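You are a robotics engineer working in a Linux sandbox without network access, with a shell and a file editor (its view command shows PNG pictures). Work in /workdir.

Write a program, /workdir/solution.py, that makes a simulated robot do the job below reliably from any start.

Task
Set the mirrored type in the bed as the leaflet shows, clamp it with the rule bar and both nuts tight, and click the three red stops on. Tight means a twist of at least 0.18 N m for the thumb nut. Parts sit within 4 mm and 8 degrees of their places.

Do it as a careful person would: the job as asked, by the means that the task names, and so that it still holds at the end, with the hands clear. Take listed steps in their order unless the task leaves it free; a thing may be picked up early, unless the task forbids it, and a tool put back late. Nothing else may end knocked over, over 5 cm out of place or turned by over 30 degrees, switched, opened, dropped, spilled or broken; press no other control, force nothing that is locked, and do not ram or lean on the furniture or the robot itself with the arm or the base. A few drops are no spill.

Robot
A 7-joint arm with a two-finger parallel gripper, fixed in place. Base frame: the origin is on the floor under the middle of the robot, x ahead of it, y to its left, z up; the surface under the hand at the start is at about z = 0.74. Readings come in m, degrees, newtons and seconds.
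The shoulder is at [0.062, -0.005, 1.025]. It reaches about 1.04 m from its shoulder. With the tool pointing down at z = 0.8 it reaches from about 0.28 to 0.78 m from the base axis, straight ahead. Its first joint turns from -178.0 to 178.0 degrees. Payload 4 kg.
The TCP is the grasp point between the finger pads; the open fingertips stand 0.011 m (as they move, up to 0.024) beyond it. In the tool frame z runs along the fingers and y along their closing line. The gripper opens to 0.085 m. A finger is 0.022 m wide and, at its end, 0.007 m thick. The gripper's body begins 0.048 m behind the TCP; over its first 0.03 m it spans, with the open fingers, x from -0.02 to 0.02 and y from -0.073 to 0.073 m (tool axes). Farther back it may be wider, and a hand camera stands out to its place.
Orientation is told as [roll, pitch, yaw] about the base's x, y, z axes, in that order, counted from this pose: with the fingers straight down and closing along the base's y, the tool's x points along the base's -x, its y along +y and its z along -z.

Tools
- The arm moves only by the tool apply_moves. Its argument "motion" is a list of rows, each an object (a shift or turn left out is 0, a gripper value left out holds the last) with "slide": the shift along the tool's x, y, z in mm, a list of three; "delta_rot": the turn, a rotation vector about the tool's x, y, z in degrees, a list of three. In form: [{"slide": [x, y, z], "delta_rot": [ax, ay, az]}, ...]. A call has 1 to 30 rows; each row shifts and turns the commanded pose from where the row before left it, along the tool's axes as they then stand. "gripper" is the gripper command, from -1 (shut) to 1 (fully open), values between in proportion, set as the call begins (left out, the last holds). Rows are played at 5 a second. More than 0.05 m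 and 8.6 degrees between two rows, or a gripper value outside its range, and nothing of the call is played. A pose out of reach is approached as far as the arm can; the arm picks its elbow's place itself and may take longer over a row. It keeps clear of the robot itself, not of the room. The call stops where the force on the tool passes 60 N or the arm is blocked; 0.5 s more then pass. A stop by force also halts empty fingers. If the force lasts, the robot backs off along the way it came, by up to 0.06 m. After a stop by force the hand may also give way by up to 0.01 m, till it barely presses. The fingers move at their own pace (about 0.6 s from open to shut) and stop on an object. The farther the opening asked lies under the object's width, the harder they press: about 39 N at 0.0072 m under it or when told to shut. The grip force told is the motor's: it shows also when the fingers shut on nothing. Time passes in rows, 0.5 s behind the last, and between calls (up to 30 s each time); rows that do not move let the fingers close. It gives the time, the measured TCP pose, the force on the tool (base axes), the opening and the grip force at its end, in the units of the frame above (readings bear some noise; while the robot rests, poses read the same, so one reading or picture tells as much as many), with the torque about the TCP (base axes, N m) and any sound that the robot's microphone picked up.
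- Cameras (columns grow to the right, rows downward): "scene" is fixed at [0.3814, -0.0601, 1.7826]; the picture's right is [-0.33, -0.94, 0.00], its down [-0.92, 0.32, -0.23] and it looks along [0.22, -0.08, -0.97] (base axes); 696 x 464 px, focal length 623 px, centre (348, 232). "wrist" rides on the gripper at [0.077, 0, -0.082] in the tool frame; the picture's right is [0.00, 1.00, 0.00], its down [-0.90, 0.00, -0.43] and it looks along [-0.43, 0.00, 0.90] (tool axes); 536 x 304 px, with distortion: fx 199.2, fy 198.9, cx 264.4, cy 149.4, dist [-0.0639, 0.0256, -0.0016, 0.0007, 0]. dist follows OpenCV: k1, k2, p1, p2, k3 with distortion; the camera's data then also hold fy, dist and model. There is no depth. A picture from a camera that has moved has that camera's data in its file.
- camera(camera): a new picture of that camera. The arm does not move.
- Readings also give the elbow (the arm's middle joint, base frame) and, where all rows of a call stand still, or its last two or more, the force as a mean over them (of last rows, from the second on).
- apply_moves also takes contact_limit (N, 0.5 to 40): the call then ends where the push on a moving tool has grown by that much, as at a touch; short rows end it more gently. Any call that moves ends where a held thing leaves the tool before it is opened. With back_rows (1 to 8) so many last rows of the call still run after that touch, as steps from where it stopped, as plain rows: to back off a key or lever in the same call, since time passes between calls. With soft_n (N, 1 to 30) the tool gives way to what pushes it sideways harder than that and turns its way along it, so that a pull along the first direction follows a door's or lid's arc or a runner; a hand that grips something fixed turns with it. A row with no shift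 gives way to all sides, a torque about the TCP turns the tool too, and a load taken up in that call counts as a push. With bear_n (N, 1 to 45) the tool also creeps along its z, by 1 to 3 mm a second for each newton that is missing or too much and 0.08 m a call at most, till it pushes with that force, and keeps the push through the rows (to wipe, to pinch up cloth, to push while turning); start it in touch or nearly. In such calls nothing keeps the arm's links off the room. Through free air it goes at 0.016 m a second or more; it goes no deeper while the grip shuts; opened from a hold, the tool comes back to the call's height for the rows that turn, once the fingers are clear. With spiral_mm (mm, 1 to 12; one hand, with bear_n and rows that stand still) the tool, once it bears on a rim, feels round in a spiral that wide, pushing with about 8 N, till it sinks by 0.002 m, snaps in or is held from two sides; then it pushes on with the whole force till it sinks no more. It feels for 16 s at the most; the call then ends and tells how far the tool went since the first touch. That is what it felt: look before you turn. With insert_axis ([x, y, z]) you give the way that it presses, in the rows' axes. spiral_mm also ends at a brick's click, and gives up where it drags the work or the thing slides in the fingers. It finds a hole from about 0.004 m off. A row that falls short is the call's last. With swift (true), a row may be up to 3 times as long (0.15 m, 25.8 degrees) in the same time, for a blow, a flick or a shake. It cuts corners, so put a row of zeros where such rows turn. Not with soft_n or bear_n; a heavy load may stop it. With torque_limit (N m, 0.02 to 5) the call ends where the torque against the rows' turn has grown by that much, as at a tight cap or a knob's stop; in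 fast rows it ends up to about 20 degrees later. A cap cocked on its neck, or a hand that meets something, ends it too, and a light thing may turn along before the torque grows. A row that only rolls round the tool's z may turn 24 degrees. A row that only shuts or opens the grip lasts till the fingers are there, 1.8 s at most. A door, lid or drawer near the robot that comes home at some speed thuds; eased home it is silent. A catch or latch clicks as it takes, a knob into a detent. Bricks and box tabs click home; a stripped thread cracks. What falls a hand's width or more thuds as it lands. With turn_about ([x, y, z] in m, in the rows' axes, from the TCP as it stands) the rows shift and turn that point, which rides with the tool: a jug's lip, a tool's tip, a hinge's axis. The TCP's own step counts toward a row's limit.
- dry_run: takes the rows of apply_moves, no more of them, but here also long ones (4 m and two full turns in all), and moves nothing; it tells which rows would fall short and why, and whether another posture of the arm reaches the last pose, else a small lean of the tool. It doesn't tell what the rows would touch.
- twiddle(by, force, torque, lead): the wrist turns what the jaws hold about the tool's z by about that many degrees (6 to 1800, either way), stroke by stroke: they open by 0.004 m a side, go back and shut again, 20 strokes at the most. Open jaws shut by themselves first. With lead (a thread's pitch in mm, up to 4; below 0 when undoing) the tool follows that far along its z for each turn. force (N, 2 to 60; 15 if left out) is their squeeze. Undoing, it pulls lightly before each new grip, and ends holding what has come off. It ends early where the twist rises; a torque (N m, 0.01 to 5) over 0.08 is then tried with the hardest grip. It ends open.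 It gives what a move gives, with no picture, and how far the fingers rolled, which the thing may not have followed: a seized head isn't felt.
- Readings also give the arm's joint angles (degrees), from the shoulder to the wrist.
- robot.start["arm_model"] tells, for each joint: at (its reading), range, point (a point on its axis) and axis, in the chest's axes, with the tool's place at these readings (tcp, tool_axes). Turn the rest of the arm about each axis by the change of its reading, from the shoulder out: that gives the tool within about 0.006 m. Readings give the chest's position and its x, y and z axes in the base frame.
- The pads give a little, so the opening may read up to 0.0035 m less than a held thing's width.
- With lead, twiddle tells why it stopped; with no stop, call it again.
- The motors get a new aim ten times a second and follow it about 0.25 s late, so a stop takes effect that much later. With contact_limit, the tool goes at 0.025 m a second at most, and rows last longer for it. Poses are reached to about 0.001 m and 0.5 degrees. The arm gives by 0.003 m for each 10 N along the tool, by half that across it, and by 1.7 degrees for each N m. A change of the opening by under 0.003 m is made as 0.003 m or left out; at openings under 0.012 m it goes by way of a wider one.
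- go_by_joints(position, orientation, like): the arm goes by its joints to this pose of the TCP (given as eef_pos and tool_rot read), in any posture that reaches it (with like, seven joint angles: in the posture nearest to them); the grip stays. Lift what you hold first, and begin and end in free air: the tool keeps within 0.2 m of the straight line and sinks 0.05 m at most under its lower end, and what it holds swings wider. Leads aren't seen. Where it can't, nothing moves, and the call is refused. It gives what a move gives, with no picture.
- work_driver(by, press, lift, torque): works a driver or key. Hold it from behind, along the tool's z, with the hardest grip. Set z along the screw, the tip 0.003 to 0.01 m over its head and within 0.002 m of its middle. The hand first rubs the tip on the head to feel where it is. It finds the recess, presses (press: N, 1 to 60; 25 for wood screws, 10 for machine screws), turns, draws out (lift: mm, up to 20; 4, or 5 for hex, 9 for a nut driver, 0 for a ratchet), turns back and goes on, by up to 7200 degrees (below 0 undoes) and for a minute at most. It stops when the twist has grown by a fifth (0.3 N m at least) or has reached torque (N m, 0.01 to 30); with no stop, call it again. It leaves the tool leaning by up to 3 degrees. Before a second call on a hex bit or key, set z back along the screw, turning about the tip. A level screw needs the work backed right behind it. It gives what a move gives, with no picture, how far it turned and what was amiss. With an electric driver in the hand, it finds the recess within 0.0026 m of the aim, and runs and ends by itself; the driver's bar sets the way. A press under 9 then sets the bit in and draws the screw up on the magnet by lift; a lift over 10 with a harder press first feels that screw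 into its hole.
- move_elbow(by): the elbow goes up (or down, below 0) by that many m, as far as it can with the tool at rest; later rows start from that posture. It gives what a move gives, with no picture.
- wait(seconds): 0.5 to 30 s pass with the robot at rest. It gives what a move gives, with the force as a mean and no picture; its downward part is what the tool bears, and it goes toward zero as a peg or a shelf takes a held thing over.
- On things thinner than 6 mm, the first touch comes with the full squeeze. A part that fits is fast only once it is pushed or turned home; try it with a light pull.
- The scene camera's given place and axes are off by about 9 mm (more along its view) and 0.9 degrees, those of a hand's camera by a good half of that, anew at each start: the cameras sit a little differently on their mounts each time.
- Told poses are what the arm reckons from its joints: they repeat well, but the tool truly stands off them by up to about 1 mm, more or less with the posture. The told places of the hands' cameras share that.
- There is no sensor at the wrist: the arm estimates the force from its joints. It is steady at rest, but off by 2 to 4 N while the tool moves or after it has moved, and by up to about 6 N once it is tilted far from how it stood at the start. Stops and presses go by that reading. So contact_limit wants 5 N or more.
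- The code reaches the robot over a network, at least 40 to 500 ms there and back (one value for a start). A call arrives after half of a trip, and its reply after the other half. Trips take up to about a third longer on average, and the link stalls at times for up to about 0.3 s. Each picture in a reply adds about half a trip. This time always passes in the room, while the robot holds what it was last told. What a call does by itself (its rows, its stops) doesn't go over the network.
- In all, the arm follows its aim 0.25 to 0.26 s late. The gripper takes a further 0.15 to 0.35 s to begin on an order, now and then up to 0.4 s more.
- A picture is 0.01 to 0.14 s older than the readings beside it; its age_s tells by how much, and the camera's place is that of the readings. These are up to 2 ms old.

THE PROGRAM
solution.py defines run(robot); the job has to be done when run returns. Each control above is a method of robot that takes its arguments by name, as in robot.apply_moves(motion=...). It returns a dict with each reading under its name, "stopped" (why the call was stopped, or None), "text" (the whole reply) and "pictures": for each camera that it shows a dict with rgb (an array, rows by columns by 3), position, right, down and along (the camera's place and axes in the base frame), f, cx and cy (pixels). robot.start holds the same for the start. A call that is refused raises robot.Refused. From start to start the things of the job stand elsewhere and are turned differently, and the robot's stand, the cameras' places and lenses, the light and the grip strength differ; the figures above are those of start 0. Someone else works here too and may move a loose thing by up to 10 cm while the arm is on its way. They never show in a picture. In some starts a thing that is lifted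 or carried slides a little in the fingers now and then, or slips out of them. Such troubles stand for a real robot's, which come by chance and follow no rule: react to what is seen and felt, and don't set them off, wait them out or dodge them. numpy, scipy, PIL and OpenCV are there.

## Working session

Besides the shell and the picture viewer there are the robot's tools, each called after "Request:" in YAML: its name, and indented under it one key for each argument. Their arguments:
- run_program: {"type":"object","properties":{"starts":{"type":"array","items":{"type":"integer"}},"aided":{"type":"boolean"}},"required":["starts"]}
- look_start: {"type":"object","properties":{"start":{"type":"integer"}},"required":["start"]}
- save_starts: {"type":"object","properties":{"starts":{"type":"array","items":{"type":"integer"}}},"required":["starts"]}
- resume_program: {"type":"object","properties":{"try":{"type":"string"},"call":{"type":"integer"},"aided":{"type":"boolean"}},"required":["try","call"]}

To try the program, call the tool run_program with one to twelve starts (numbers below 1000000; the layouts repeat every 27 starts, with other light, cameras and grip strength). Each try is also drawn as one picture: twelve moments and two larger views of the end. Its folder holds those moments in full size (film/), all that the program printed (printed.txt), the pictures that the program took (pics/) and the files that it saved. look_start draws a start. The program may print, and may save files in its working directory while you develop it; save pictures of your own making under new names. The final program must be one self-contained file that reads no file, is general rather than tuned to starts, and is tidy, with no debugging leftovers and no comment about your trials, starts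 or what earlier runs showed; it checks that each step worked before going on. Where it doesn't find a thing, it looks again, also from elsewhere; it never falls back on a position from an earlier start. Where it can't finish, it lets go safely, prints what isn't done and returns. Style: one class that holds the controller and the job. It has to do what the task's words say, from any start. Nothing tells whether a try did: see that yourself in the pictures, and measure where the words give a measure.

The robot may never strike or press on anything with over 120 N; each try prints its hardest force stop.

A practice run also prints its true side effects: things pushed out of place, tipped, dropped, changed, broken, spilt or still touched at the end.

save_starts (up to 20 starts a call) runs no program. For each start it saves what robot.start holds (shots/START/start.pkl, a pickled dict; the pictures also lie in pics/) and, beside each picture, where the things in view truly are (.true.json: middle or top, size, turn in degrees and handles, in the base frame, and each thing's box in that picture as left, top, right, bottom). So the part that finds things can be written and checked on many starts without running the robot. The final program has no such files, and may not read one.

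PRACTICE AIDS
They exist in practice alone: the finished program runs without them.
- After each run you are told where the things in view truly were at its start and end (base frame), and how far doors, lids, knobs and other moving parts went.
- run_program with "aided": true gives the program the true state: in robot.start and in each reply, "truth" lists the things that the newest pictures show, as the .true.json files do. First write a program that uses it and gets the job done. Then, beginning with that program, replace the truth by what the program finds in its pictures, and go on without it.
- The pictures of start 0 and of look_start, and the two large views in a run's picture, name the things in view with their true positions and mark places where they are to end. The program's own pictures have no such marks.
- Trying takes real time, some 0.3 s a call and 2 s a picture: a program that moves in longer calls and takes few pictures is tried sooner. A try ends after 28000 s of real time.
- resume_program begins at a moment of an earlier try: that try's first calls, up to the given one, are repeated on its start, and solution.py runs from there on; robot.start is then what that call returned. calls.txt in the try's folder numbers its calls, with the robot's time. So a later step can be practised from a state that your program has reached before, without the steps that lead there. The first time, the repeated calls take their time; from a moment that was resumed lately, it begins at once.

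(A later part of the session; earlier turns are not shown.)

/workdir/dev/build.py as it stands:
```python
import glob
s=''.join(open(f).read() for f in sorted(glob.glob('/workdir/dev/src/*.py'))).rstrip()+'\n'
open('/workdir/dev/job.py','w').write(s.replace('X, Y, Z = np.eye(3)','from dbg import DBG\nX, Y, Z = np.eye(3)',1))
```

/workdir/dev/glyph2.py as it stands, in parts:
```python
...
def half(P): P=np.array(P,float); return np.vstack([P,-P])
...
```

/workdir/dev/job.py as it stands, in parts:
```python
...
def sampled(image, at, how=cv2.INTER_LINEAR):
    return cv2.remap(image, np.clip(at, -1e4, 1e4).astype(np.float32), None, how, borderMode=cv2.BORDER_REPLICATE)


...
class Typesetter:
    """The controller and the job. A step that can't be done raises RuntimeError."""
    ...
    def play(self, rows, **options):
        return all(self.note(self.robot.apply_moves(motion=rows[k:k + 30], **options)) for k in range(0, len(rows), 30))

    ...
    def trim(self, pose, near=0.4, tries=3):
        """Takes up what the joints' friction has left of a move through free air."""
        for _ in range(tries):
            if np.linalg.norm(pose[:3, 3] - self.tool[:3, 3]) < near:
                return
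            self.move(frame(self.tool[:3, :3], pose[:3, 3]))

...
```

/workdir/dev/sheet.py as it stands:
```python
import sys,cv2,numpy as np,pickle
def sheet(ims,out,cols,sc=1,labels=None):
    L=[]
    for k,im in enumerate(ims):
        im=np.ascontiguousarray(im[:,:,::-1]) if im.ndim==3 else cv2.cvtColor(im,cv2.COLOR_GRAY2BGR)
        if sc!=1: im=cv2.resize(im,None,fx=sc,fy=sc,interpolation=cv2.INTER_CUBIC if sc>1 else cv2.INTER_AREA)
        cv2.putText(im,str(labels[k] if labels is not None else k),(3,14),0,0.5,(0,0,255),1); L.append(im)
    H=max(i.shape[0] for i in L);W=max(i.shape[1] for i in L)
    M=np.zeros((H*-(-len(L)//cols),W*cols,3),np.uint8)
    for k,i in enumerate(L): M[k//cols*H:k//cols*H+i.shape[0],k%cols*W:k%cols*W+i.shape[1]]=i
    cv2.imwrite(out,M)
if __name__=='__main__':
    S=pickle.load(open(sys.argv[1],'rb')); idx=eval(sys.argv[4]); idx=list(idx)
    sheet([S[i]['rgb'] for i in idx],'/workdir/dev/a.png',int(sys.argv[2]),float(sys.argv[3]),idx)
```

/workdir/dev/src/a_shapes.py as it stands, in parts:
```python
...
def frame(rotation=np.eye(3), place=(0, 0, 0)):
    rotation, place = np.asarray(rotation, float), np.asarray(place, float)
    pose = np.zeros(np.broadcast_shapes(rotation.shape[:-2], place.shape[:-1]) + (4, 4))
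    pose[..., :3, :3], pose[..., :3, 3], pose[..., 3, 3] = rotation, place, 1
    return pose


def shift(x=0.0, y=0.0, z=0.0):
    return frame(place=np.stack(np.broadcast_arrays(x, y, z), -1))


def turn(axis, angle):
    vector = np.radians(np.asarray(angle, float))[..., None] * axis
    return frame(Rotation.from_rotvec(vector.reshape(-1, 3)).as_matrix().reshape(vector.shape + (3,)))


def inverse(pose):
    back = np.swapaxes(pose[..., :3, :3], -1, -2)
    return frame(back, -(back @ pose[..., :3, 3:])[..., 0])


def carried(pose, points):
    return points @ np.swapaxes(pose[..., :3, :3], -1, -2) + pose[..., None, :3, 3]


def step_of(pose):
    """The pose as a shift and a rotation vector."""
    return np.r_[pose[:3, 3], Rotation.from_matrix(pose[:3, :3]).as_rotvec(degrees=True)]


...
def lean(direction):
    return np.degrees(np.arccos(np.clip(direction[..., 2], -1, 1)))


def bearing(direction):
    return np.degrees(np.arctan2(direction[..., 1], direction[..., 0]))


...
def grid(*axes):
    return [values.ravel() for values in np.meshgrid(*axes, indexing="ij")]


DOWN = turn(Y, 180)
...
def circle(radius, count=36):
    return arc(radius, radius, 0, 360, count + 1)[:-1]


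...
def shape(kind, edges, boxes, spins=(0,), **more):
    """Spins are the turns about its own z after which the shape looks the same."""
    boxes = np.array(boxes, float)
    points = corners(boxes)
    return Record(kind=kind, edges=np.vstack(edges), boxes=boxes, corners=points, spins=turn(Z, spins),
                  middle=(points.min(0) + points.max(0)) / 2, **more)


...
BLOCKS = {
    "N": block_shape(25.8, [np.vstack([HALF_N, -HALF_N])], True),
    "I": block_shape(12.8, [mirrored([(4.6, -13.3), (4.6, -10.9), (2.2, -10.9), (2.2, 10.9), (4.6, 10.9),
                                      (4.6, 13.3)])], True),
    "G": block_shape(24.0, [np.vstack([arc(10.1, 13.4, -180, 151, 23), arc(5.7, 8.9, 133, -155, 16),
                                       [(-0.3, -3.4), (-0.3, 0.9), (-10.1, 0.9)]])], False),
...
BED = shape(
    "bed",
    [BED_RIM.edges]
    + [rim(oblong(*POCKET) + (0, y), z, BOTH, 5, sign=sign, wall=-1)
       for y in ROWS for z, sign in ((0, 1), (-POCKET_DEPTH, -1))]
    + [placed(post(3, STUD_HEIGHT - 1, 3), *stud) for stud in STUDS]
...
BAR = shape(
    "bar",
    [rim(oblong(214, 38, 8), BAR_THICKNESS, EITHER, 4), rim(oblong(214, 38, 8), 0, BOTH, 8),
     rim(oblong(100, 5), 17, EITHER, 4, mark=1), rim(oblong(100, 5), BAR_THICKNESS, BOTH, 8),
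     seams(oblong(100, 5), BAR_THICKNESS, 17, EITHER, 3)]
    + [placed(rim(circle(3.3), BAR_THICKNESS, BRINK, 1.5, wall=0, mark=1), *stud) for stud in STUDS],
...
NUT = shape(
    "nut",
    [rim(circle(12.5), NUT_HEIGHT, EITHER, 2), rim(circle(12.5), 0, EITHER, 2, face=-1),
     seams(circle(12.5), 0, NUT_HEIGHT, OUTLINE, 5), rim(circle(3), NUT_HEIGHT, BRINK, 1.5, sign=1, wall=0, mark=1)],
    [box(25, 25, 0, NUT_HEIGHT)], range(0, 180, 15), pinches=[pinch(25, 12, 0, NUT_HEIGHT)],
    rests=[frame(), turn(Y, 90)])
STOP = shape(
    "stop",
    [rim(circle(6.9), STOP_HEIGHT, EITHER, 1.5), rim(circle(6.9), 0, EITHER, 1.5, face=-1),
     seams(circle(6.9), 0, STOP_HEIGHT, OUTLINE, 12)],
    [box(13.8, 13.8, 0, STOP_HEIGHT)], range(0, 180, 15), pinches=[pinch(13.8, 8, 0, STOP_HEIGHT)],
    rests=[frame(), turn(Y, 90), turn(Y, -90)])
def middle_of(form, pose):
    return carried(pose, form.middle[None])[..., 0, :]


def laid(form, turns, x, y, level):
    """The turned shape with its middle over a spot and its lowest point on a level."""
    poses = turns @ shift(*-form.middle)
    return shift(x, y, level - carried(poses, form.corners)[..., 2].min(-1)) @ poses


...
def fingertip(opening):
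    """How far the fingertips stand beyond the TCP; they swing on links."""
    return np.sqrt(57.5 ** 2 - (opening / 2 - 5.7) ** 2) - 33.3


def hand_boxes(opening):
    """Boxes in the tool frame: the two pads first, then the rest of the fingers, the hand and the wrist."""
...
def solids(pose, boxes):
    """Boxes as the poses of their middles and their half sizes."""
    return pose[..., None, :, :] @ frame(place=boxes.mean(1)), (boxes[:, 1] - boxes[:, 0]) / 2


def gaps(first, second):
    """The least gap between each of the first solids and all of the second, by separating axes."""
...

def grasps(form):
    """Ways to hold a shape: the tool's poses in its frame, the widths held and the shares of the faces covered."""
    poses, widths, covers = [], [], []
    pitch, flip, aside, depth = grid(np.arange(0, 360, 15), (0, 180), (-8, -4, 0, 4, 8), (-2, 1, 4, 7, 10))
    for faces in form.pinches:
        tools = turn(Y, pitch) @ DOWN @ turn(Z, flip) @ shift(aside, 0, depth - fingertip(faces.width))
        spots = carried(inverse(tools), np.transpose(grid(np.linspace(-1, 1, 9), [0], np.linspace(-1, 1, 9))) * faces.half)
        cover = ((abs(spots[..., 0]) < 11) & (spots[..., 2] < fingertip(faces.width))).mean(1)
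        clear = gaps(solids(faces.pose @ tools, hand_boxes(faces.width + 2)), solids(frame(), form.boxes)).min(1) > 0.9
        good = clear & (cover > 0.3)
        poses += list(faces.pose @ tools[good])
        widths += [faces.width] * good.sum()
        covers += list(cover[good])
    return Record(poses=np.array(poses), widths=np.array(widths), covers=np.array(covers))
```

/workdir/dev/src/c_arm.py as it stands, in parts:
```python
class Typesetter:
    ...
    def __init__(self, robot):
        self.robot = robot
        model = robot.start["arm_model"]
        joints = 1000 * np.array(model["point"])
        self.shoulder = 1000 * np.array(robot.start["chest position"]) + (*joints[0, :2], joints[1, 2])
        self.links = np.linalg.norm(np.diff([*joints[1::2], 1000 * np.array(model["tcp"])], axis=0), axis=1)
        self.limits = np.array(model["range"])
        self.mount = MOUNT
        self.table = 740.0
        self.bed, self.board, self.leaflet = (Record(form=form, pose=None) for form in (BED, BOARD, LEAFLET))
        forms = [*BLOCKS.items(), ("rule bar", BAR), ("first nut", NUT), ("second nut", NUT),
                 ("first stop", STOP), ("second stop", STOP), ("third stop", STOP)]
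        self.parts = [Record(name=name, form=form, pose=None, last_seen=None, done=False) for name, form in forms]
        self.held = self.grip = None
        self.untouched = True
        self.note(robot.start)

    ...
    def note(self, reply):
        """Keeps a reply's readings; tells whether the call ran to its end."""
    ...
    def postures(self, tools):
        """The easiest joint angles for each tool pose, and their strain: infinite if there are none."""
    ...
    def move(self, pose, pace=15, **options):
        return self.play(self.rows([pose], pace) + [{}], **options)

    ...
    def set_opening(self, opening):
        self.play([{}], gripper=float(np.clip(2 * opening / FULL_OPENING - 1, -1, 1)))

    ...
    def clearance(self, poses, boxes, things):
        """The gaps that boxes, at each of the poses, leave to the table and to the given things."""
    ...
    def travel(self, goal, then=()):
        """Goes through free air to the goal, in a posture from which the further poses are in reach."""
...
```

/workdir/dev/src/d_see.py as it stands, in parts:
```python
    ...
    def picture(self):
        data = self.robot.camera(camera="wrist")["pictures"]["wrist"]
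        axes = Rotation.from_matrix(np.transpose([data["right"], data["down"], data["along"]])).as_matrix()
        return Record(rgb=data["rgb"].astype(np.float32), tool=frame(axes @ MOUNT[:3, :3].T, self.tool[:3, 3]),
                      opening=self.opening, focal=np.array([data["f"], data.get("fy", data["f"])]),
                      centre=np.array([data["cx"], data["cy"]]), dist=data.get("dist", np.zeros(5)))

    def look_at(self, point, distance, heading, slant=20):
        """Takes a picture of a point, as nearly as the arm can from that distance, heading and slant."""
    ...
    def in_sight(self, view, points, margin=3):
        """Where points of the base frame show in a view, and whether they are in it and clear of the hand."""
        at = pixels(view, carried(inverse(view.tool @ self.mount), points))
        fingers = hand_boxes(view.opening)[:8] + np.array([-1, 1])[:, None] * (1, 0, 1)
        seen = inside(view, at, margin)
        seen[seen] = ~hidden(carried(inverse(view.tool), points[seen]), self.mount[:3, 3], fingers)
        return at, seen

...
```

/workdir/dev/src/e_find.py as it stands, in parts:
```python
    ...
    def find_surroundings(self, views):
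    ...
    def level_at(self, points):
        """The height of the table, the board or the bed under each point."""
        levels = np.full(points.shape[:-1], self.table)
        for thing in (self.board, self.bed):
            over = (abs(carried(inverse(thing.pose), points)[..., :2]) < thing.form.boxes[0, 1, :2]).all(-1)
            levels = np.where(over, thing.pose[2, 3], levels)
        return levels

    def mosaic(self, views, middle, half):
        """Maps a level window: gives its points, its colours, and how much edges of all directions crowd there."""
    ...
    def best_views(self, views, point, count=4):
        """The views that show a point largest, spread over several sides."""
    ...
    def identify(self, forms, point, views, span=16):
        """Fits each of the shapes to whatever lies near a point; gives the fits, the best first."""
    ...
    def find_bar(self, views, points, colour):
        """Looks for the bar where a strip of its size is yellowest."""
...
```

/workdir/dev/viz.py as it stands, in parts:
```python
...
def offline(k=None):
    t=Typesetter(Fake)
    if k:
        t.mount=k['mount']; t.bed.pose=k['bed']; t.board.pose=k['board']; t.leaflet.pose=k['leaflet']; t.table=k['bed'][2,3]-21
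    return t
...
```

```bash
cd /workdir/dev; python - <<'E'
p='/workdir/dev/src/a_shapes.py'; s=open(p).read()
s=s[:s.index('def grasps(form):')]+'''def grasps(form, straight):
    """Ways to hold a shape, all or those from straight above: tool poses in its frame, widths and costs."""
    ways = []
    if straight:
        pitch, flip, aside, depth = grid([0], (0, 180), np.arange(-9, 10), (2, 3, 4, 5))
    else:
        pitch, flip, aside, depth = grid(np.arange(0, 360, 15), (0, 180), (-8, -4, 0, 4, 8), (-2, 1, 4, 7, 10))
    for faces in form.pinches[:1 if straight else None]:
        tools = turn(Y, pitch) @ DOWN @ turn(Z, flip) @ shift(aside, 0, depth - fingertip(faces.width))
        spots = carried(inverse(tools), np.transpose(grid(np.linspace(-1, 1, 9), [0], np.linspace(-1, 1, 9))) * faces.half)
        cover = ((abs(spots[..., 0]) < 11) & (spots[..., 2] < fingertip(faces.width))).mean(1)
        clear = gaps(solids(faces.pose @ tools, hand_boxes(faces.width + 4)), solids(frame(), form.boxes)).min(1) > 1.5
        cost = 3 * (1 - cover) + 0.04 * abs(aside) - 0.02 * depth + 6 / min(faces.half[::2]) ** 2
        good = clear & (cover > 0.3)
        ways.append(Record(poses=faces.pose @ tools[good], width=faces.width, costs=cost[good]))
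    return ways
'''
open(p,'w').write(s)

p='/workdir/dev/src/e_find.py'; s=open(p).read()
s+='''    def hue_fits(self, fit, views):
        """Whether the colour where a fit puts a part is that part's: red, grey or wooden."""
        spots = middle_of(fit.form, fit.pose) + 0.6 * (carried(fit.pose, fit.form.corners) - middle_of(fit.form, fit.pose))
        colours = [sampled(view.rgb, at[None])[0][seen] for view in views for at, seen in [self.in_sight(view, spots)]]
        red, green, blue = np.log(np.concatenate(colours).mean(0) + 15)
        fit.hue = np.round([red - green, red - blue], 2)
        return fit.form.kind == ("stop" if red - green > 0.45 else "block" if red - blue > 0.2 else "nut")

    def recognise(self, forms, point, views):
        """The believable fits of the shapes at a point, the best first."""
        views = self.best_views(views, point)
        return [fit for fit in self.identify(forms, point, views) if fit.share > 0.45 and self.hue_fits(fit, views)]

    def take_stock(self, views, middle, half):
        """Finds the missing parts in a window, going through its crowded spots from the plainest on."""
        points, colour, crowd = self.mosaic(views, np.r_[middle[:2], self.table + 16], half)

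        def blank(form, pose, margin):
            crowd[(abs(carried(inverse(pose), points) - form.middle) < np.ptp(form.corners, axis=0) / 2 + margin).all(-1)] = 0

        if self.bar.pose is None:
            fit = self.find_bar(views, points, colour)
            DBG('bar', fit=fit)
            self.bar.pose = fit.pose if fit.share > 0.45 else None
        for thing in self.things(but=[self.bed, self.board, self.leaflet]):
            blank(thing.form, thing.pose, 12)
        crowd[self.level_at(points) > self.board.pose[2, 3]] *= 0.3 if self.untouched else 0.6
        crowd = cv2.GaussianBlur(crowd, (0, 0), 3)
        while crowd.max() > 0.05 and any(part.pose is None and part is not self.bar for part in self.parts):
            missing = [part for part in self.parts if part.pose is None and part is not self.bar]
            forms = list({id(part.form): part.form for part in missing}.values())
            point, peak = points[np.unravel_index(crowd.argmax(), crowd.shape)], crowd.max()
            crowd[np.linalg.norm(points - point, axis=-1) < 14] = 0
            fits = self.recognise(forms, point, views)
            if fits and fits[0].form.kind == "block" and not self.is_plain(fits):
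                DBG('doubt', fits=fits[:3])
                fits = self.recognise(forms, middle_of(fits[0].form, fits[0].pose), self.inspect(fits[0]) or views)
            DBG('peak', point.round(), round(peak, 3), fits=fits[:3])
            if fits and fits[0].share > 0.55 and self.lies_free(fits[0]):
                next(part for part in missing if part.form is fits[0].form).pose = fits[0].pose
                blank(fits[0].form, fits[0].pose, 12)

    @staticmethod
    def is_plain(fits):
        """Whether the best fit of a block is good and well ahead of any other block or way round."""
        rivals = [fit.proof for fit in fits if fit.form is not fits[0].form or min(
            np.linalg.norm(step_of(inverse(fits[0].pose @ spin) @ fit.pose)[3:]) for spin in fit.form.spins) > 45]
        return fits[0].share > 0.6 and fits[0].mark_share > 0.55 and max(rivals, default=0) < 0.9 * fits[0].proof

    def lies_free(self, fit):
        """Whether a fit has a place of its own, on or just over what lies there."""
        others = self.things(but=[self.board, self.leaflet])
        low = carried(fit.pose, fit.form.corners)[:, 2].min() - self.level_at(middle_of(fit.form, fit.pose)[None])[0]
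        return self.clearance(fit.pose[None], fit.form.boxes, others).min() > -5 and low < 15

    def inspect(self, thing):
        """Close pictures of a thing, from two sides of its z axis if that points sideways."""
        middle, axis = middle_of(thing.form, thing.pose), thing.pose[:3, 2]
        aims = [(bearing(-axis) + side, 45) for side in (-25, 25)] if lean(axis) > 50 else [(120, 20), (240, 20)]
        return [view for heading, slant in [*aims, (aims[0][0] + 100, 15)]
                for view in self.look_at(middle, 140, heading, slant)]

'''
open(p,'w').write(s)
p='/workdir/dev/src/c_arm.py'; s=open(p).read()
s=s.replace("        self.held = self.grip = None\n","        self.bar = self.parts[len(BLOCKS)]\n        self.held = self.grip = None\n")
open(p,'w').write(s)

open('/workdir/dev/src/f_hand.py','w').write('''    # ----------------------------------------------------------------------------------- handling

    def ease(self, tools, width, spare, things):
        """What each tool pose costs when jaws that are open by so much spare close on a width there."""
        flat = tools.reshape(-1, 4, 4)
        cost = np.where(flat[:, 2, 2] < -0.33, (flat[:, 2, 2] + 1) ** 2, np.inf)
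        for back, boxes in ((0, np.vstack([hand_boxes(width + spare), hand_boxes(width)[:2]])),
                            (25, hand_boxes(width + spare))):
            live = np.flatnonzero(cost < np.inf)
            if len(live):
                gap = self.clearance(flat[live] @ shift(z=-back), boxes, things)
                pads = np.delete(gap, np.s_[4:13], 1).min(1)
                rest = gap[:, 4:13].min(1)
                cost[live] += np.where((pads > 1) & (rest > 3), np.exp(1 - pads) + np.exp((3 - rest) / 4), np.inf)
            live = np.flatnonzero(cost < np.inf)
            if len(live):
                cost[live] += 0.5 * self.postures(flat[live] @ shift(z=-1.8 * back))[1]
        return cost.reshape(tools.shape[:-2])

    def plan(self, part, seats, seat_costs, straight):
        """The best way to take a part from where it lies to one of the seats, if there is one."""
        form, middle = part.form, middle_of(part.form, part.pose)
        things = self.things(but=[part])
        inward = np.cross(middle * (1, 1, 0), Z) / np.hypot(*middle[:2])
        # The jaws square up a part that they meet a little askew.
        askew = np.array([0] if straight else [0, 6, 12])
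        starts = (frame(place=middle) @ turn(inward, askew) @ frame(place=-middle))[:, None] @ part.pose @ form.spins
        starts, start_costs = starts.reshape(-1, 4, 4), np.repeat(askew / 4, len(form.spins))
        plans = []
        for ways in grasps(form, straight):
            for spare in (14, 8):
                takes = self.ease(starts[:, None] @ ways.poses, ways.width, spare, things) + start_costs[:, None]
                costs = takes.min(0) + ways.costs + (14 - spare) / 4
                good = [k for k in np.argsort(costs)[:400] if costs[k] < np.inf]
                if good:
                    puts = self.ease(seats[:, None] @ ways.poses[good], ways.width, 6, things) + seat_costs[:, None]
                    seat, way = np.unravel_index((puts + costs[good]).argmin(), puts.shape)
                    plans.append(Record(cost=puts[seat, way] + costs[good[way]], seat=seats[seat], width=ways.width,
                                        opening=ways.width + spare, grip=inverse(ways.poses[good[way]]),
                                        tool=starts[takes[:, good[way]].argmin()] @ ways.poses[good[way]]))
        return min((plan for plan in plans if plan.cost < np.inf), key=lambda plan: plan.cost, default=None)

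    def free_spots(self, part, count):
        """Level places within easy reach that have the most room round them."""
        x, y = grid(np.arange(380, 700, 15), self.board.pose[1, 3] + np.arange(-400, 401, 15))
        spots = np.c_[x, y, np.zeros(len(x))]
        reach = np.ptp(part.form.corners, axis=0).max() / 2 + 10
        levels = self.level_at(spots[:, None] + np.c_[np.vstack([circle(reach, 16), circle(reach / 2, 8)]), np.zeros(24)])
        spots[:, 2] = levels.max(1)
        room = np.full(len(spots), 130.0)
        for thing in self.things(but=[part, self.board]):
            for low, high in thing.form.boxes:
                local = carried(inverse(thing.pose), spots)
                room = np.minimum(room, np.linalg.norm(local - np.clip(local, low, high), axis=1))
        worth = room - 0.3 * np.maximum(abs(np.hypot(x, y) - 560) - 60, 0) - 30 * (spots[:, 2] == self.table)
        worth[(np.ptp(levels, axis=1) > 1) | (room < reach + 5)] = -np.inf
        chosen = []
        while len(chosen) < count and worth.max() > -np.inf:
            chosen.append(spots[worth.argmax()])
            worth[np.linalg.norm(spots - chosen[-1], axis=1) < 70] = -np.inf
        return chosen

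    def plan_regrasp(self, part):
        """A way to put a part down where it is easier to take: upright, or else lying on a side."""
        for rests in (part.form.rests[:1], part.form.rests[1:3]):
            turns = np.array([turn(Z, yaw) @ rest for rest in rests for yaw in range(0, 360, 20)])
            for spot in self.free_spots(part, 3) if rests else ():
                plan = self.plan(part, laid(part.form, turns, *spot), np.zeros(len(turns)), False)
                if plan:
                    return plan
        return None

    def pick(self, part, plan):
        """Takes a part as planned, after a last look at it; tells whether it is in the hand."""
        self.set_opening(plan.opening)
        if not self.travel(plan.tool @ shift(z=-45), [plan.tool]):
            DBG('no way')
            return False
        view = self.picture()
        fit = self.fit(part.form, part.pose, [view], (1.5, 1.5, 1.5, 3, 3, 3), screens=self.things(but=[part]))
        change = step_of(inverse(part.pose) @ fit.pose)
        DBG('hover', part.name, change, fit=fit, views=[view])
        if fit.share < 0.45 or np.linalg.norm(change[:3]) > 3:
            part.last_seen, part.pose = middle_of(part.form, part.pose), None
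            return False
        offset = (middle_of(part.form, fit.pose) - middle_of(part.form, part.pose)) * (1, 1, 0)
        tool = frame(place=offset) @ plan.tool
        self.move(tool @ shift(z=-24))
        self.move(tool, 5, contact_limit=9)
        miss = step_of(inverse(tool) @ self.tool)
        DBG('at grasp', miss, self.reply['stopped'])
        self.untouched = False
        if np.linalg.norm(miss[:3]) < 2:
            self.set_opening(0)
            DBG('closed', self.opening, plan.width, self.force)
            if abs(self.opening + 1 - plan.width) < 3:
                self.held, self.grip = part, inverse(self.tool) @ tool @ plan.grip
                self.move(shift(z=12) @ self.tool, 6)
                self.move(shift(z=25) @ self.tool)
                return self.still_held(plan.width)
            self.set_opening(plan.opening)
        self.move(self.tool @ shift(z=-45))
        part.last_seen, part.pose = middle_of(part.form, part.pose), None
        return False

    def still_held(self, width):
        if self.held and abs(self.opening + 1 - width) > 3.5:
            self.held.last_seen, self.held.pose = self.tool[:3, 3], None
            self.held = None
        return self.held is not None

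    def see_held(self, view, give):
        """Measures how the part sits in the jaws, where it may have slid; tells whether it was seen."""
        pose = view.tool @ self.grip
        fit = self.fit(self.held.form, pose, [view], give)
        if fit.share < 0.6:
            slides = [view.tool @ shift(x, 0, z) @ turn(Y, pitch) @ self.grip
                      for x, z, pitch in zip(*grid((-4, 0, 4), (0, 4, 8), (-12, 0, 12)))]
            fit = max([fit] + [self.fit(fit.form, pose, [view], give) for pose in slides], key=lambda fit: fit.proof)
        DBG('held', step_of(inverse(pose) @ fit.pose), fit=fit, views=[view], grip=self.grip)
        if fit.share > 0.4:
            self.grip = inverse(view.tool) @ fit.pose
        return fit.share > 0.4

    def let_go(self, spare):
        """Opens the jaws by so much and draws the hand back."""
        part, self.held = self.held, None
        part.pose = self.tool @ self.grip
        self.set_opening(self.opening + 1 + spare)
        self.move(self.tool @ shift(z=-15), 6)
        self.move(self.tool @ shift(z=-25))

    def put_down(self, seat, width):
        """Sets the held part down on a free spot."""
        arrived = self.travel(shift(z=30) @ seat @ inverse(self.grip), [seat @ inverse(self.grip)])
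        if not self.still_held(width):
            return
        if not arrived:
            raise RuntimeError(f"there was no way to put the {self.held.name} down")
        self.see_held(self.picture(), (2, 2, 2, 4, 4, 4))
        tool = seat @ inverse(self.grip)
        self.move(shift(z=6) @ tool)
        for _ in range(3):
            if not self.move(shift(z=-0.7) @ tool, 3, contact_limit=6) and self.tool[2, 3] < tool[2, 3] + 1.5:
                break
            if self.tool[2, 3] < tool[2, 3] + 0.5:
                break
        DBG('put', step_of(inverse(tool) @ self.tool), self.force)
        self.let_go(6)

    def line_up(self, seat, height, width):
        """Brings the held part over a seat in the bed and looks at both; gives the tool's pose for that seat."""
        tool = self.bed.pose @ seat @ inverse(self.grip)
        if not self.travel(shift(z=height) @ tool, [tool]) or not self.still_held(width):
            return None
        view = self.picture()
        if not self.see_held(view, (3, 0.3, 1.5, 0.3, 3, 0.3)):
            return None
        screens = [part for part in self.parts if part.done] + [Record(form=self.held.form, pose=view.tool @ self.grip)]
        bed = self.fit(BED, self.bed.pose, [view], (0.5, 0.5, 0.2, 0.03, 0.03, 0.1), (3, 2, 1.5), screens)
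        DBG('bed', step_of(inverse(self.bed.pose) @ bed.pose), round(bed.share, 2), bed.count)
        return bed.pose @ seat @ inverse(self.grip)

''')
E
cat > dbg.py <<'E'
import pickle,numpy as np,time,copy,sys
np.set_printoptions(suppress=True,linewidth=200,precision=2)
SAVE=True
def pack(v):
    v=copy.copy(v); v.rgb=v.rgb.astype(np.uint8); return v
def unpack(v):
    v=copy.copy(v); v.rgb=v.rgb.astype(np.float32); return v
def names():
    j=sys.modules['job']; N={id(f):n for n,f in j.BLOCKS.items()}; N.update({id(j.BAR):'bar',id(j.NUT):'nut',id(j.STOP):'stop',id(j.BED):'bed'}); return N
def desc(f):
    j=sys.modules['job']
    return '%s %s y%.0f t%.0f p%.1f s%.2f m%.2f n%d%s'%(names()[id(f.form)],j.middle_of(f.form,f.pose).round(1),j.bearing(f.pose[:3,0]),j.lean(f.pose[:3,2]),f.proof,f.share,f.mark_share,f.count,' h%s'%f.hue if hasattr(f,'hue') else '')
def DBG(*a,**k):
    ex=[]
    if 'fit' in k: f=k.pop('fit'); ex.append(desc(f)); k['form']=names()[id(f.form)]; k['pose']=f.pose
    if 'fits' in k: ex.append(' | '.join(desc(f) for f in k.pop('fits')))
    if a: print(*a,*ex,flush=True)
    if k and SAVE:
        if 'views' in k: k['views']=[pack(v) for v in k['views']]
        with open('log.pkl','ab') as f: pickle.dump((a,k),f)
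def load(path):
    out=[]
    with open(path+'/log.pkl','rb') as f:
        while True:
            try: a,k=pickle.load(f)
            except EOFError: break
            if 'views' in k: k['views']=[unpack(v) for v in k['views']]
            out.append((a,k))
    return out
def state(t):
    return dict(mount=t.mount,bed=t.bed.pose,board=t.board.pose,leaflet=t.leaflet.pose,table=t.table,parts=[(p.pose,p.done) for p in t.parts],held=[i for i,p in enumerate(t.parts) if p is t.held],grip=t.grip)
def restore(t,k):
    t.mount=k['mount']; t.bed.pose=k['bed']; t.board.pose=k['board']; t.leaflet.pose=k['leaflet']; t.table=k['bed'][2,3]-21
    for p,(a,b) in zip(t.parts,k.get('parts',[])): p.pose,p.done=a,b
    if k.get('held'): t.held=t.parts[k['held'][0]]; t.grip=k['grip']
E
python - <<'E'
s=open('/workdir/dev/viz.py').read()
s=s[:s.index('NAME={')].replace("t.mount=k['mount']; t.bed.pose=k['bed']; t.board.pose=k['board']; t.leaflet.pose=k['leaflet']; t.table=k['bed'][2,3]-21","restore(t,k)")
s+="import dbg; dbg.SAVE=False\nFORM={**BLOCKS,'bar':BAR,'nut':NUT,'stop':STOP,'bed':BED}\n"
open('/workdir/dev/viz.py','w').write(s)
E
python build.py; cat > t3.py <<'E'
from viz import *
L=load('../runs/008_start0'); k=L[-1][1]; t=offline(k); V=k['views']
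t.find_surroundings(L[0][1]['views']+V); t.inspect=lambda f:[]
t0=time.time(); t.take_stock(V,t.board.pose[:3,3]+(45,0,0),(300,520)); print(time.time()-t0)
pickle.dump(state(t),open('s0.pkl','wb'))
for p in t.parts:
    t0=time.time(); pl=t.plan_regrasp(p)
    if pl: print(p.name,'%.1f'%pl.cost,pl.width,pl.opening,'lean',lean(-pl.tool[:3,2]).round(),lean(-(pl.seat@inverse(pl.grip))[:3,2]).round(),pl.seat[:3,3],lean(pl.seat[:3,2]).round(),'%.1fs'%(time.time()-t0))
    else: print(p.name,None)
E
python t3.py | cut -c1-200
```

```text
locate leaflet [ 803.1 -162.3  744.5   -3.3  -60.    -5.7] 0.89 231
leaflet [ 803.1 -162.3  744.5   -3.3  -59.7   -5.7] 0.89 253 [592.82 -75.12 748.82   0.     0.    -0.1 ]
bar bar [699.8 -51.2 765.1] y88 t0 p16.8 s0.75 m0.78 n1120
peak [545. 259. 756.] 0.324 H [548.1 258.8 756.7] y36 t15 p13.3 s0.75 m0.85 n683 h[0.24 0.57] | N [548.1 258.7 756.7] y35 t16 p10.3 s0.63 m0.60 n722 h[0.24 0.57]
peak [707. 262. 756.] 0.321 W [713.7 269.3 750.9] y-70 t0 p12.8 s0.75 m0.81 n634 h[0.25 0.63]
peak [797.  91. 756.] 0.298 star [795.3  92.6 750. ] y166 t0 p9.8 s0.76 m0.79 n340 h[0.29 0.76] | moon [794.5  92.7 749.9] y-14 t1 p6.9 s0.61 m0.31 n352 h[0.29 0.78] | I [793.9  92.9 749.9] y165 t1 p6
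peak [435. 153. 756.] 0.291 O [447.  149.6 756.7] y55 t16 p9.9 s0.77 m0.91 n342 h[0.24 0.63] | G [447.7 150.5 756.9] y55 t16 p6.7 s0.61 m0.61 n332 h[0.25 0.65]
peak [650. 132. 756.] 0.288 N [657.8 127.8 759.7] y85 t1 p14.0 s0.75 m0.84 n761 h[0.24 0.6 ]
doubt G [ 673.2 -428.2  751.8] y-58 t90 p11.8 s0.76 m0.71 n517 h[0.25 0.67] | G [ 673.2 -428.2  751.8] y125 t90 p10.8 s0.72 m0.55 n521 h[0.25 0.67] | L [ 673.3 -427.9  754.3] y-156 t91 p9.4 s0.68 m0.5
peak [ 662. -429.  756.] 0.269 G [ 673.  -428.2  751.7] y-91 t89 p9.7 s0.75 m0.67 n358 h[0.26 0.69] | G [ 673.  -428.2  751.8] y89 t89 p9.2 s0.72 m0.53 n361 h[0.26 0.69] | T [ 673.1 -428.1  752.4] y17
peak [ 513. -413.  756.] 0.264 nut [ 509.5 -415.1  745.6] y-0 t0 p10.2 s0.88 m0.83 n240 h[0.1  0.16]
peak [525. 201. 756.] 0.259 I [513.1 200.4 760. ] y90 t0 p11.9 s0.78 m0.79 n477 h[0.25 0.61] | moon [513.1 200.2 760. ] y-90 t0 p7.3 s0.59 m0.25 n446 h[0.25 0.61] | L [513.  204.8 759. ] y-93 t3 p5.3 
peak [750. 189. 756.] 0.253 L [735.7 190.7 757.5] y86 t21 p10.5 s0.70 m0.82 n534 h[0.27 0.73] | T [736.3 194.  756.6] y-91 t21 p5.1 s0.46 m0.49 n565 h[0.28 0.74]
peak [ 627. -426.  756.] 0.253 nut [ 628.6 -424.1  745.4] y-1 t0 p11.2 s0.86 m0.81 n321 h[0.1  0.14]
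peak [599. 223. 756.] 0.248 moon [611.8 219.9 759.7] y80 t1 p11.8 s0.79 m0.86 n461 h[0.27 0.68]
peak [ 498. -278.  756.] 0.237 stop [ 489.2 -277.4  755.7] y113 t88 p8.1 s0.80 m0.00 n202 h[0.84 0.97] | stop [ 489.2 -277.4  755.7] y113 t92 p8.1 s0.80 m0.00 n202 h[0.84 0.97] | stop [ 489.3 -277.4  
peak [567. 121. 756.] 0.235 T [564.7 130.  759.7] y-166 t1 p13.0 s0.80 m0.90 n551 h[0.24 0.62]
peak [ 531. -320.  756.] 0.225 stop [ 523.3 -323.7  756.2] y127 t91 p9.2 s0.84 m0.00 n225 h[0.95 1.08] | stop [ 523.3 -323.7  756.3] y-105 t89 p9.1 s0.84 m0.00 n224 h[0.95 1.09] | stop [ 523.3 -323.7 
peak [ 627. -302.  756.] 0.212 stop [ 634.  -294.4  755.8] y147 t90 p9.6 s0.83 m0.00 n254 h[0.94 1.07] | stop [ 634.  -294.4  755.8] y-38 t90 p9.6 s0.83 m0.00 n253 h[0.94 1.07] | stop [ 634.  -294.4  
16.33386206626892
N 1.3 32 46 lean 1.0 0.0 [395.   319.88 739.83] 0.0 1.0s
I 0.9 32 46 lean 0.0 0.0 [395.   319.88 739.83] 0.0 1.3s
G 4.4 42 56 lean 18.0 15.0 [403.04 326.63 751.83] 90.0 0.8s
H 1.3 32 46 lean 15.0 0.0 [395.   319.88 739.83] 0.0 1.0s
T 0.8 32 46 lean 1.0 0.0 [395.   319.88 739.83] 0.0 0.7s
star 0.9 32 46 lean 15.0 15.0 [395.   319.88 739.83] 0.0 0.5s
O 1.9 32 46 lean 14.0 15.0 [395.   319.88 739.83] 0.0 1.1s
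W 2.2 32 46 lean 0.0 0.0 [395.   319.88 739.83] 0.0 0.4s
L 2.1 19.0 33.0 lean 9.0 30.0 [395.   319.88 739.83] 0.0 0.5s
moon 0.8 32 46 lean 1.0 0.0 [395.   319.88 739.83] 0.0 0.8s
rule bar None
first nut 1.6 25 39 lean 0.0 0.0 [ 380.   -475.12  739.83] 0.0 1.3s
second nut 2.3 25 39 lean 0.0 0.0 [395.   319.88 739.83] 0.0 1.5s
first stop 4.3 13.8 27.8 lean 28.0 60.0 [ 380.   -340.12  739.83] 0.0 1.1s
second stop 4.8 13.8 27.8 lean 32.0 60.0 [395.   319.88 739.83] 0.0 1.3s
third stop 3.7 13.8 27.8 lean 60.0 30.0 [395.   319.88 739.83] 0.0 1.2s
```

```bash
cd /workdir/dev; tail -4 ../runs/008_start0/calls.txt | cut -c1-200; python - <<'E'
p='/workdir/dev/src/f_hand.py'; s=open(p).read()
s=s.replace("x, y = grid(np.arange(380, 700, 15), self.board.pose[1, 3] + np.arange(-400, 401, 15))","x, y = grid(self.board.pose[0, 3] + np.arange(-195, 100, 15), self.board.pose[1, 3] + np.arange(-390, 391, 15))")
s=s.replace('''        worth = room - 0.3 * np.maximum(abs(np.hypot(x, y) - 560) - 60, 0) - 30 * (spots[:, 2] == self.table)
''','''        worth = (room - 0.3 * np.maximum(abs(np.hypot(x, y) - 560) - 60, 0) - 15 * (spots[:, 2] == self.table)
                 - 0.08 * np.linalg.norm(spots - part.pose[:3, 3], axis=1))
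''').replace("np.full(len(spots), 130.0)","np.full(len(spots), 110.0)")
open(p,'w').write(s)
E
python build.py
cat > harness.py <<'E'
import sys; sys.path.insert(0,'/workdir/dev')
from job import *
from dbg import *
import pickle
class Proxy:
    def __init__(s,robot,start):
        s._r=robot; s.start=dict(pickle.load(open(f'/workdir/shots/{start}/start.pkl','rb'))); s.start.update({k:v for k,v in robot.start.items() if k!='chest position'})
    def __getattr__(s,n): return getattr(s._r,n)
def resume(robot,start,path):
    t=Typesetter(Proxy(robot,start)); restore(t,pickle.load(open(path,'rb'))); return t
def keep(t,name): pickle.dump(state(t),open('/workdir/dev/'+name,'wb')); print('kept',name,t.reply['time_s'])
def where(t,tag=''):
    P=inverse(t.bed.pose)@t.tool@t.grip
    print(tag,step_of(P),'F',t.bed.pose[:3,:3].T@t.force,'T',t.reply['wrist_torque'],'w%.1f'%t.opening,(t.reply['stopped'] or '')[:60],t.reply['time_s'],flush=True)
def tail(t): print('   >>',' / '.join(l for l in t.reply['text'].split('\n') if l.split(':')[0] not in ('time_s','eef_pos','tool_rot','ft_force','wrist_torque','grip_width','grip_force','joint angles','elbow','chest position','chest axes',"joints allow a turn about the tool's z of")))
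def take(t,p,seat):
    for _ in range(3):
        pl=t.plan(p,t.bed.pose@seat@p.form.spins,np.zeros(len(p.form.spins)),True)
        if t.pick(p,pl): return pl
        if p.pose is None:
            v=t.look_at(p.last_seen,260,90)+t.look_at(p.last_seen,260,200)+t.look_at(p.last_seen,260,270); t.take_stock(v,p.last_seen,(130,130))
E
cat > ../solution.py <<'E'
import sys; sys.path.insert(0,'/workdir/dev')
from harness import *
def run(robot):
    t=resume(robot,0,'/workdir/dev/s0.pkl')
    p=t.parts[0]; seat=shift(56-1.5-12.9,36,-4)
    pl=take(t,p,seat); seat=inverse(t.bed.pose)@pl.seat
    tool=t.line_up(seat,24,32); print('aim',step_of(inverse(t.bed.pose)@tool@t.grip))
    t.move(shift(z=7)@tool); where(t,'low'); t.trim(shift(z=7)@tool,0.25); where(t,'trim')
    t.move(t.tool@shift(z=8),2,contact_limit=6); where(t,'down')
    if (inverse(t.bed.pose)@t.tool@t.grip)[2,3]>-3:
        t.play([{}]*5,bear_n=10,spiral_mm=2); where(t,'spiral'); tail(t)
    t.move(shift(z=.8)@t.tool); where(t,'ease')
    B=t.bed.pose[:3,:3]; c=t.tool.copy()
    for d in ([0,3,0],[0,-3,0],[0,0,0],[5,0,0]):
        t.move(frame(place=B@d)@c,1,contact_limit=6); where(t,str(d))
    t.let_go(6); p.done=True
    v=t.inspect(p); f=t.fit(p.form,p.pose,v); DBG('N',step_of(inverse(t.bed.pose)@f.pose),fit=f,views=v)
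    f=t.fit(BED,t.bed.pose,v,screens=[p]); DBG('bed',step_of(inverse(t.bed.pose)@f.pose),fit=f)
    t.move(shift(z=5)@t.tool); keep(t,'s0b.pkl')
E
```

```text
84 93.0 s camera
85 93.2 s dry_run
86 95.1 s apply_moves
87 95.2 s camera
```

Request:
resume_program:
  try: "008_start0"
  call: 86

```text
start 0: the program ran to its end; ended at 145 s after 36 calls; force stops 0; side effects: none; picture: runs/009_start0/film.png
truly, at the start (base frame, m): type bed middle [0.553, -0.075, 0.764], turned -90.0 degrees; letter n block middle [0.658, 0.128, 0.761], turned -95.0 degrees; letter i block middle [0.513, 0.2, 0.761], turned -90.0 degrees; letter g block middle [0.673, -0.429, 0.752], turned 68.0 degrees; letter h block middle [0.548, 0.259, 0.757], turned -144.0 degrees; letter t block middle [0.565, 0.13, 0.761], turned -166.0 degrees; star block middle [0.796, 0.093, 0.752], turned 166.0 degrees; letter o block middle [0.447, 0.149, 0.758], turned 55.0 degrees; letter w block middle [0.714, 0.27, 0.752], turned -69.0 degrees; letter l block middle [0.736, 0.191, 0.758], turned 87.0 degrees; moon block middle [0.612, 0.22, 0.761], turned 80.0 degrees; brass rule bar middle [0.7, -0.051, 0.766], turned 88.0 degrees; thumb nut middle [0.51, -0.415, 0.745], turned 35.0 degrees; thumb nut middle [0.629, -0.424, 0.745], turned -3.0 degrees; lay stop middle [0.634, -0.294, 0.756], turned 135.0 degrees; lay stop middle [0.489, -0.278, 0.756], turned 88.0 degrees
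truly, at the end (base frame, m): type bed middle [0.553, -0.075, 0.764], turned -90.0 degrees; letter n block middle [0.589, -0.118, 0.769], turned -90.0 degrees; letter i block middle [0.513, 0.2, 0.761], turned -90.0 degrees; letter g block middle [0.673, -0.429, 0.752], turned 68.0 degrees; letter h block middle [0.548, 0.259, 0.757], turned -144.0 degrees; letter t block middle [0.565, 0.13, 0.761], turned -166.0 degrees; star block middle [0.796, 0.093, 0.752], turned 166.0 degrees; letter o block middle [0.447, 0.149, 0.758], turned 55.0 degrees; letter w block middle [0.714, 0.27, 0.752], turned -69.0 degrees; letter l block middle [0.736, 0.191, 0.758], turned 87.0 degrees; moon block middle [0.612, 0.22, 0.761], turned 80.0 degrees; brass rule bar middle [0.7, -0.051, 0.766], turned 88.0 degrees; thumb nut middle [0.51, -0.415, 0.745], turned 35.0 degrees; thumb nut middle [0.629, -0.424, 0.745], turned -3.0 degrees; lay stop middle [0.634, -0.294, 0.756], turned 135.0 degrees; lay stop middle [0.489, -0.278, 0.756], turned 88.0 degrees
hover N [ 0.11  0.16 -1.17  0.57  0.84  0.03] N [657.7 128.  758.5] y85 t1 p6.5 s0.74 m0.80 n154
at grasp [-0.92 -0.63 -0.61  0.35 -0.14 -0.2 ] None
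closed 32.0 32 [0.  0.1 0.2]
held [ 0.68  0.07  0.11  0.02 -0.53  0.08] N [ 587.8 -117.1  791.5] y-90 t1 p5.8 s0.70 m0.65 n145
bed [-0.25 -0.04  0.07  0.    0.01  0.02] 0.69 228
aim [41.33 35.98 -3.93  0.    0.01  0.02]
low [40.82 35.93  2.97 -0.01  0.12 -0.18] F [-0.2  1.1  0.7] T [-0.01, 0.13, 0.11] w32.0  117.2
trim [41.22 36.83  2.97 -0.01  0.12 -0.18] F [-0.1 -1.1 -0.1] T [-0.03, -0.09, 0.02] w32.0  120.2
down [40.88 36.3  -3.43  0.09  0.02 -0.18] F [ 1.51 -1.4   2.9 ] T [0.22, -0.08, 0.1] w32.0  122.0
ease [40.88 36.3  -3.43  0.09  0.02 -0.18] F [ 1.2 -1.2  2.6] T [0.16, -0.07, 0.12] w32.0  123.1
[0, 3, 0] [40.98 36.43 -3.33 -0.21  0.02 -0.18] F [ 0.92 -4.9   3.99] T [0.11, 0.13, 0.15] w32.0  124.8
[0, -3, 0] [40.98 36.4  -3.43  0.09  0.02 -0.18] F [ 0.8 -1.2  2.8] T [0.11, 0.03, 0.13] w32.0  126.5
[0, 0, 0] [40.98 36.4  -3.43  0.09  0.02 -0.18] F [ 0.9 -1.   2.8] T [0.14, 0.06, 0.13] w32.0  127.5
[5, 0, 0] [43.57 36.27 -3.13  0.19  0.22 -0.08] F [-4.2   0.68  2.2 ] T [-0.19, 0.11, 0.03] w32.0  129.3
N [43.03 36.9  -4.16  0.25  0.6   0.01] N [ 589.5 -118.3  767.1] y-90 t1 p11.6 s0.73 m0.78 n561
bed [ 0.01  0.44 -0.04  0.01 -0.03  0.03] bed [553.2 -75.  763.8] y-90 t0 p14.2 s0.77 m0.70 n731
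kept s0b.pkl 144.5
```

```bash
cd /workdir/dev; tail -2 ../runs/009_start0/calls.txt; cat > ../solution.py <<'E'
import sys; sys.path.insert(0,'/workdir/dev')
from harness import *
def depth(t): return (inverse(t.bed.pose)@t.tool@t.grip)[2,3]
def run(robot):
    t=resume(robot,0,'/workdir/dev/s0b.pkl'); B=t.bed.pose[:3,:3]
    p=t.parts[1]; seat=shift(56-26-2-6.5,36,-4)
    pl=take(t,p,seat); seat=inverse(t.bed.pose)@pl.seat; print(step_of(pl.grip))
    tool=frame(place=B@[0,1.5,0])@t.line_up(seat,27,32)
    t.move(shift(z=7)@tool); where(t,'low')
    t.move(t.tool@shift(z=8),2,contact_limit=6); where(t,'down')
    if depth(t)>-3:
        t.play([{}]*5,bear_n=10,spiral_mm=3); where(t,'spiral'); tail(t)
    t.move(shift(z=.5)@t.tool); where(t,'ease')
    t.move(frame(place=B@[5,0,0])@t.tool,1,contact_limit=6); where(t,'slide')
    t.let_go(6); p.done=True
    p=t.bar; seat=shift(0,0,2)
    pl=take(t,p,seat); seat=inverse(t.bed.pose)@pl.seat; print(step_of(pl.grip))
    tool=t.line_up(seat,28,5)
    t.move(shift(z=19)@tool); where(t,'low')
    t.move(t.tool@shift(z=20),2,contact_limit=6); where(t,'down')
    if depth(t)>5:
        t.play([{}]*5,bear_n=10,spiral_mm=3); where(t,'spiral'); tail(t)
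    t.let_go(6); p.done=True
    p=t.parts[11]; seat=shift(92,0,7)
    pl=take(t,p,seat); seat=inverse(t.bed.pose)@pl.seat; print(step_of(pl.grip))
    tool=t.line_up(seat,25,25)
    t.move(shift(z=14)@tool); where(t,'low')
    t.move(t.tool@shift(z=8),2,contact_limit=6); where(t,'down')
    DBG('nut',views=[t.picture()]); t.play([{}]); keep(t,'s0c.pkl')
    for i in range(3):
        t.note(robot.twiddle(by=360,force=15,lead=1.0,torque=0.25)); where(t,'twiddle'); tail(t); print(t.joints)
        v=t.picture(); f=t.fit(NUT,t.tool@t.grip,[v]); DBG('nut',step_of(inverse(t.bed.pose)@f.pose),fit=f,views=[v])
E
```

```text
121 143.3 s camera
122 144.5 s apply_moves
```

Request:
resume_program:
  try: "009_start0"
  call: 122

```text
start 0: the program ran to its end; ended at 331 s after 62 calls; force stops 0; side effects: none; picture: runs/010_start0/film.png
truly, at the start (base frame, m): type bed middle [0.553, -0.075, 0.764], turned -90.0 degrees; letter n block middle [0.658, 0.128, 0.761], turned -95.0 degrees; letter i block middle [0.513, 0.2, 0.761], turned -90.0 degrees; letter g block middle [0.673, -0.429, 0.752], turned 68.0 degrees; letter h block middle [0.548, 0.259, 0.757], turned -144.0 degrees; letter t block middle [0.565, 0.13, 0.761], turned -166.0 degrees; star block middle [0.796, 0.093, 0.752], turned 166.0 degrees; letter o block middle [0.447, 0.149, 0.758], turned 55.0 degrees; letter w block middle [0.714, 0.27, 0.752], turned -69.0 degrees; letter l block middle [0.736, 0.191, 0.758], turned 87.0 degrees; moon block middle [0.612, 0.22, 0.761], turned 80.0 degrees; brass rule bar middle [0.7, -0.051, 0.766], turned 88.0 degrees; thumb nut middle [0.51, -0.415, 0.745], turned 35.0 degrees; thumb nut middle [0.629, -0.424, 0.745], turned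 -3.0 degrees; lay stop middle [0.634, -0.294, 0.756], turned 135.0 degrees; lay stop middle [0.489, -0.278, 0.756], turned 88.0 degrees
truly, at the end (base frame, m): type bed middle [0.553, -0.075, 0.764], turned -90.0 degrees; letter n block middle [0.589, -0.118, 0.769], turned -89.0 degrees; letter i block middle [0.589, -0.098, 0.769], turned 91.0 degrees; letter g block middle [0.673, -0.429, 0.752], turned 68.0 degrees; letter h block middle [0.548, 0.26, 0.757], turned -144.0 degrees; letter t block middle [0.565, 0.13, 0.761], turned -166.0 degrees; star block middle [0.796, 0.093, 0.752], turned 166.0 degrees; letter o block middle [0.446, 0.149, 0.758], turned 55.0 degrees; letter w block middle [0.714, 0.27, 0.752], turned -69.0 degrees; letter l block middle [0.737, 0.191, 0.758], turned 88.0 degrees; moon block middle [0.612, 0.22, 0.761], turned 80.0 degrees; brass rule bar middle [0.553, -0.075, 0.771], turned 90.0 degrees; thumb nut middle [0.553, -0.167, 0.776], turned -8.0 degrees; thumb nut middle [0.629, -0.424, 0.745], turned -3.0 degrees; lay stop middle [0.634, -0.294, 0.756], turned 135.0 degrees; lay stop middle [0.489, -0.278, 0.756], turned 88.0 degrees
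rs again, or is held from two sides; the commanded pose is now the measured one
ease [  21.75   36.22   -4.06    1.24   -1.24 -178.69] F [ 0.51 -1.8   0.9 ] T [0.1, -0.12, 0.09] w32.0  185.0
slide [  23.08   36.4    -3.88    0.78   -1.56 -178.78] F [-4.29 -3.62  0.59] T [0.09, -0.01, -0.04] w32.0  187.0
hover rule bar [ 0.22  0.08  0.16  0.49  0.21 -0.32] bar [699.8 -50.9 765.2] y88 t0 p8.8 s0.88 m0.87 n175
at grasp [ 0.69  0.01  0.38  0.14 -0.    0.29] None
closed 4.8 5 [-0.3  0.2  1.2]
[   0.     -0.     31.11   -0.   -180.     -0.  ]
held [-0.06  0.32  0.1  -0.13 -0.13 -0.49] bar [552.4 -75.5 798.7] y89 t1 p6.7 s0.81 m0.79 n123
bed [ 0.52 -0.3  -0.18 -0.    0.    0.  ] 0.85 151
low [  0.2   -0.45  20.64  -0.29  -0.35 179.64] F [ 0.5  -0.99 -3.3 ] T [0.0, 0.0, 0.09] w4.8  205.8
down [  0.01   0.19   1.74  -0.29  -0.35 179.64] F [ 0.4   0.61 -2.4 ] T [-0.06, 0.02, 0.13] w4.8  208.8
hover first nut [-0.16 -0.44  0.07  0.03 -0.13 -0.21] nut [ 509.4 -415.6  745.7] y-1 t0 p5.6 s0.82 m0.71 n79
at grasp [-0.34  0.55  0.33 -0.04  0.12 -0.03] None
closed 24.8 25 [-0.4 -0.4  0.8]
[   0.    -0.    26.1   -0.  -180.    -0. ]
held [ 0.77  0.65 -0.87 -0.06 -0.1   0.01] nut [ 551.8 -166.4  796.5] y60 t0 p4.1 s0.66 m0.51 n79
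bed [ 0.28  0.33  0.08  0.    0.   -0.  ] 0.81 165
low [ 91.76   0.48  21.15  -0.18   0.03 149.81] F [ 0.4 -0.1 -0.6] T [0.02, -0.11, 0.04] w24.8  230.8
down [ 91.86   0.8   12.35  -0.18   0.03 149.81] F [ 0.6 -1.1 -0.3] T [0.13, -0.23, 0.05] w24.8  232.6
nut
kept s0c.pkl 233.7
twiddle [ 91.79   0.95  12.06   0.14  -0.34 149.51] F [-0.19 -1.4  -1.8 ] T [0.08, -0.04, 0.09] w37.2  265.6
   >> mean force: [-1.17, 0.38, -1.77] / fingers rolled: 360.0 / strokes: 4
[ -4.   45.7  25.2  90.6 -24.4  49.  -82. ]
nut [ 92.74  -0.05  12.51  -0.98   0.6  149.37] nut [ 552.4 -167.7  778.6] y59 t1 p4.7 s0.72 m0.63 n79
twiddle [ 92.08   0.61  11.66  -0.06  -0.56 149.31] F [-0.8 -0.5 -1.8] T [-0.23, -0.09, 0.0] w36.4  298.4
   >> mean force: [-0.58, 0.86, -1.63] / fingers rolled: 360.0 / strokes: 4
[ -2.7  45.9  27.3  91.  -26.1  49.  -80.8]
nut [ 92.88  -0.13  11.59  -1.45   0.31 150.37] nut [ 552.3 -167.8  777.7] y60 t1 p4.2 s0.67 m0.48 n79
twiddle [ 91.93   0.85  11.56  -0.27  -1.34 149.4 ] F [-0.1 -0.2 -0.2] T [-0.04, -0.04, 0.02] w35.5  330.9
   >> mean force: [-0.23, 0.2, -0.26] / fingers rolled: 360.0 / strokes: 4
[ -2.   45.8  28.3  91.7 -27.3  48.4 -79.8]
nut [ 92.99  -0.3   10.64  -1.62   1.22 148.29] nut [ 552.2 -167.9  776.7] y58 t2 p4.1 s0.65 m0.42 n79
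```

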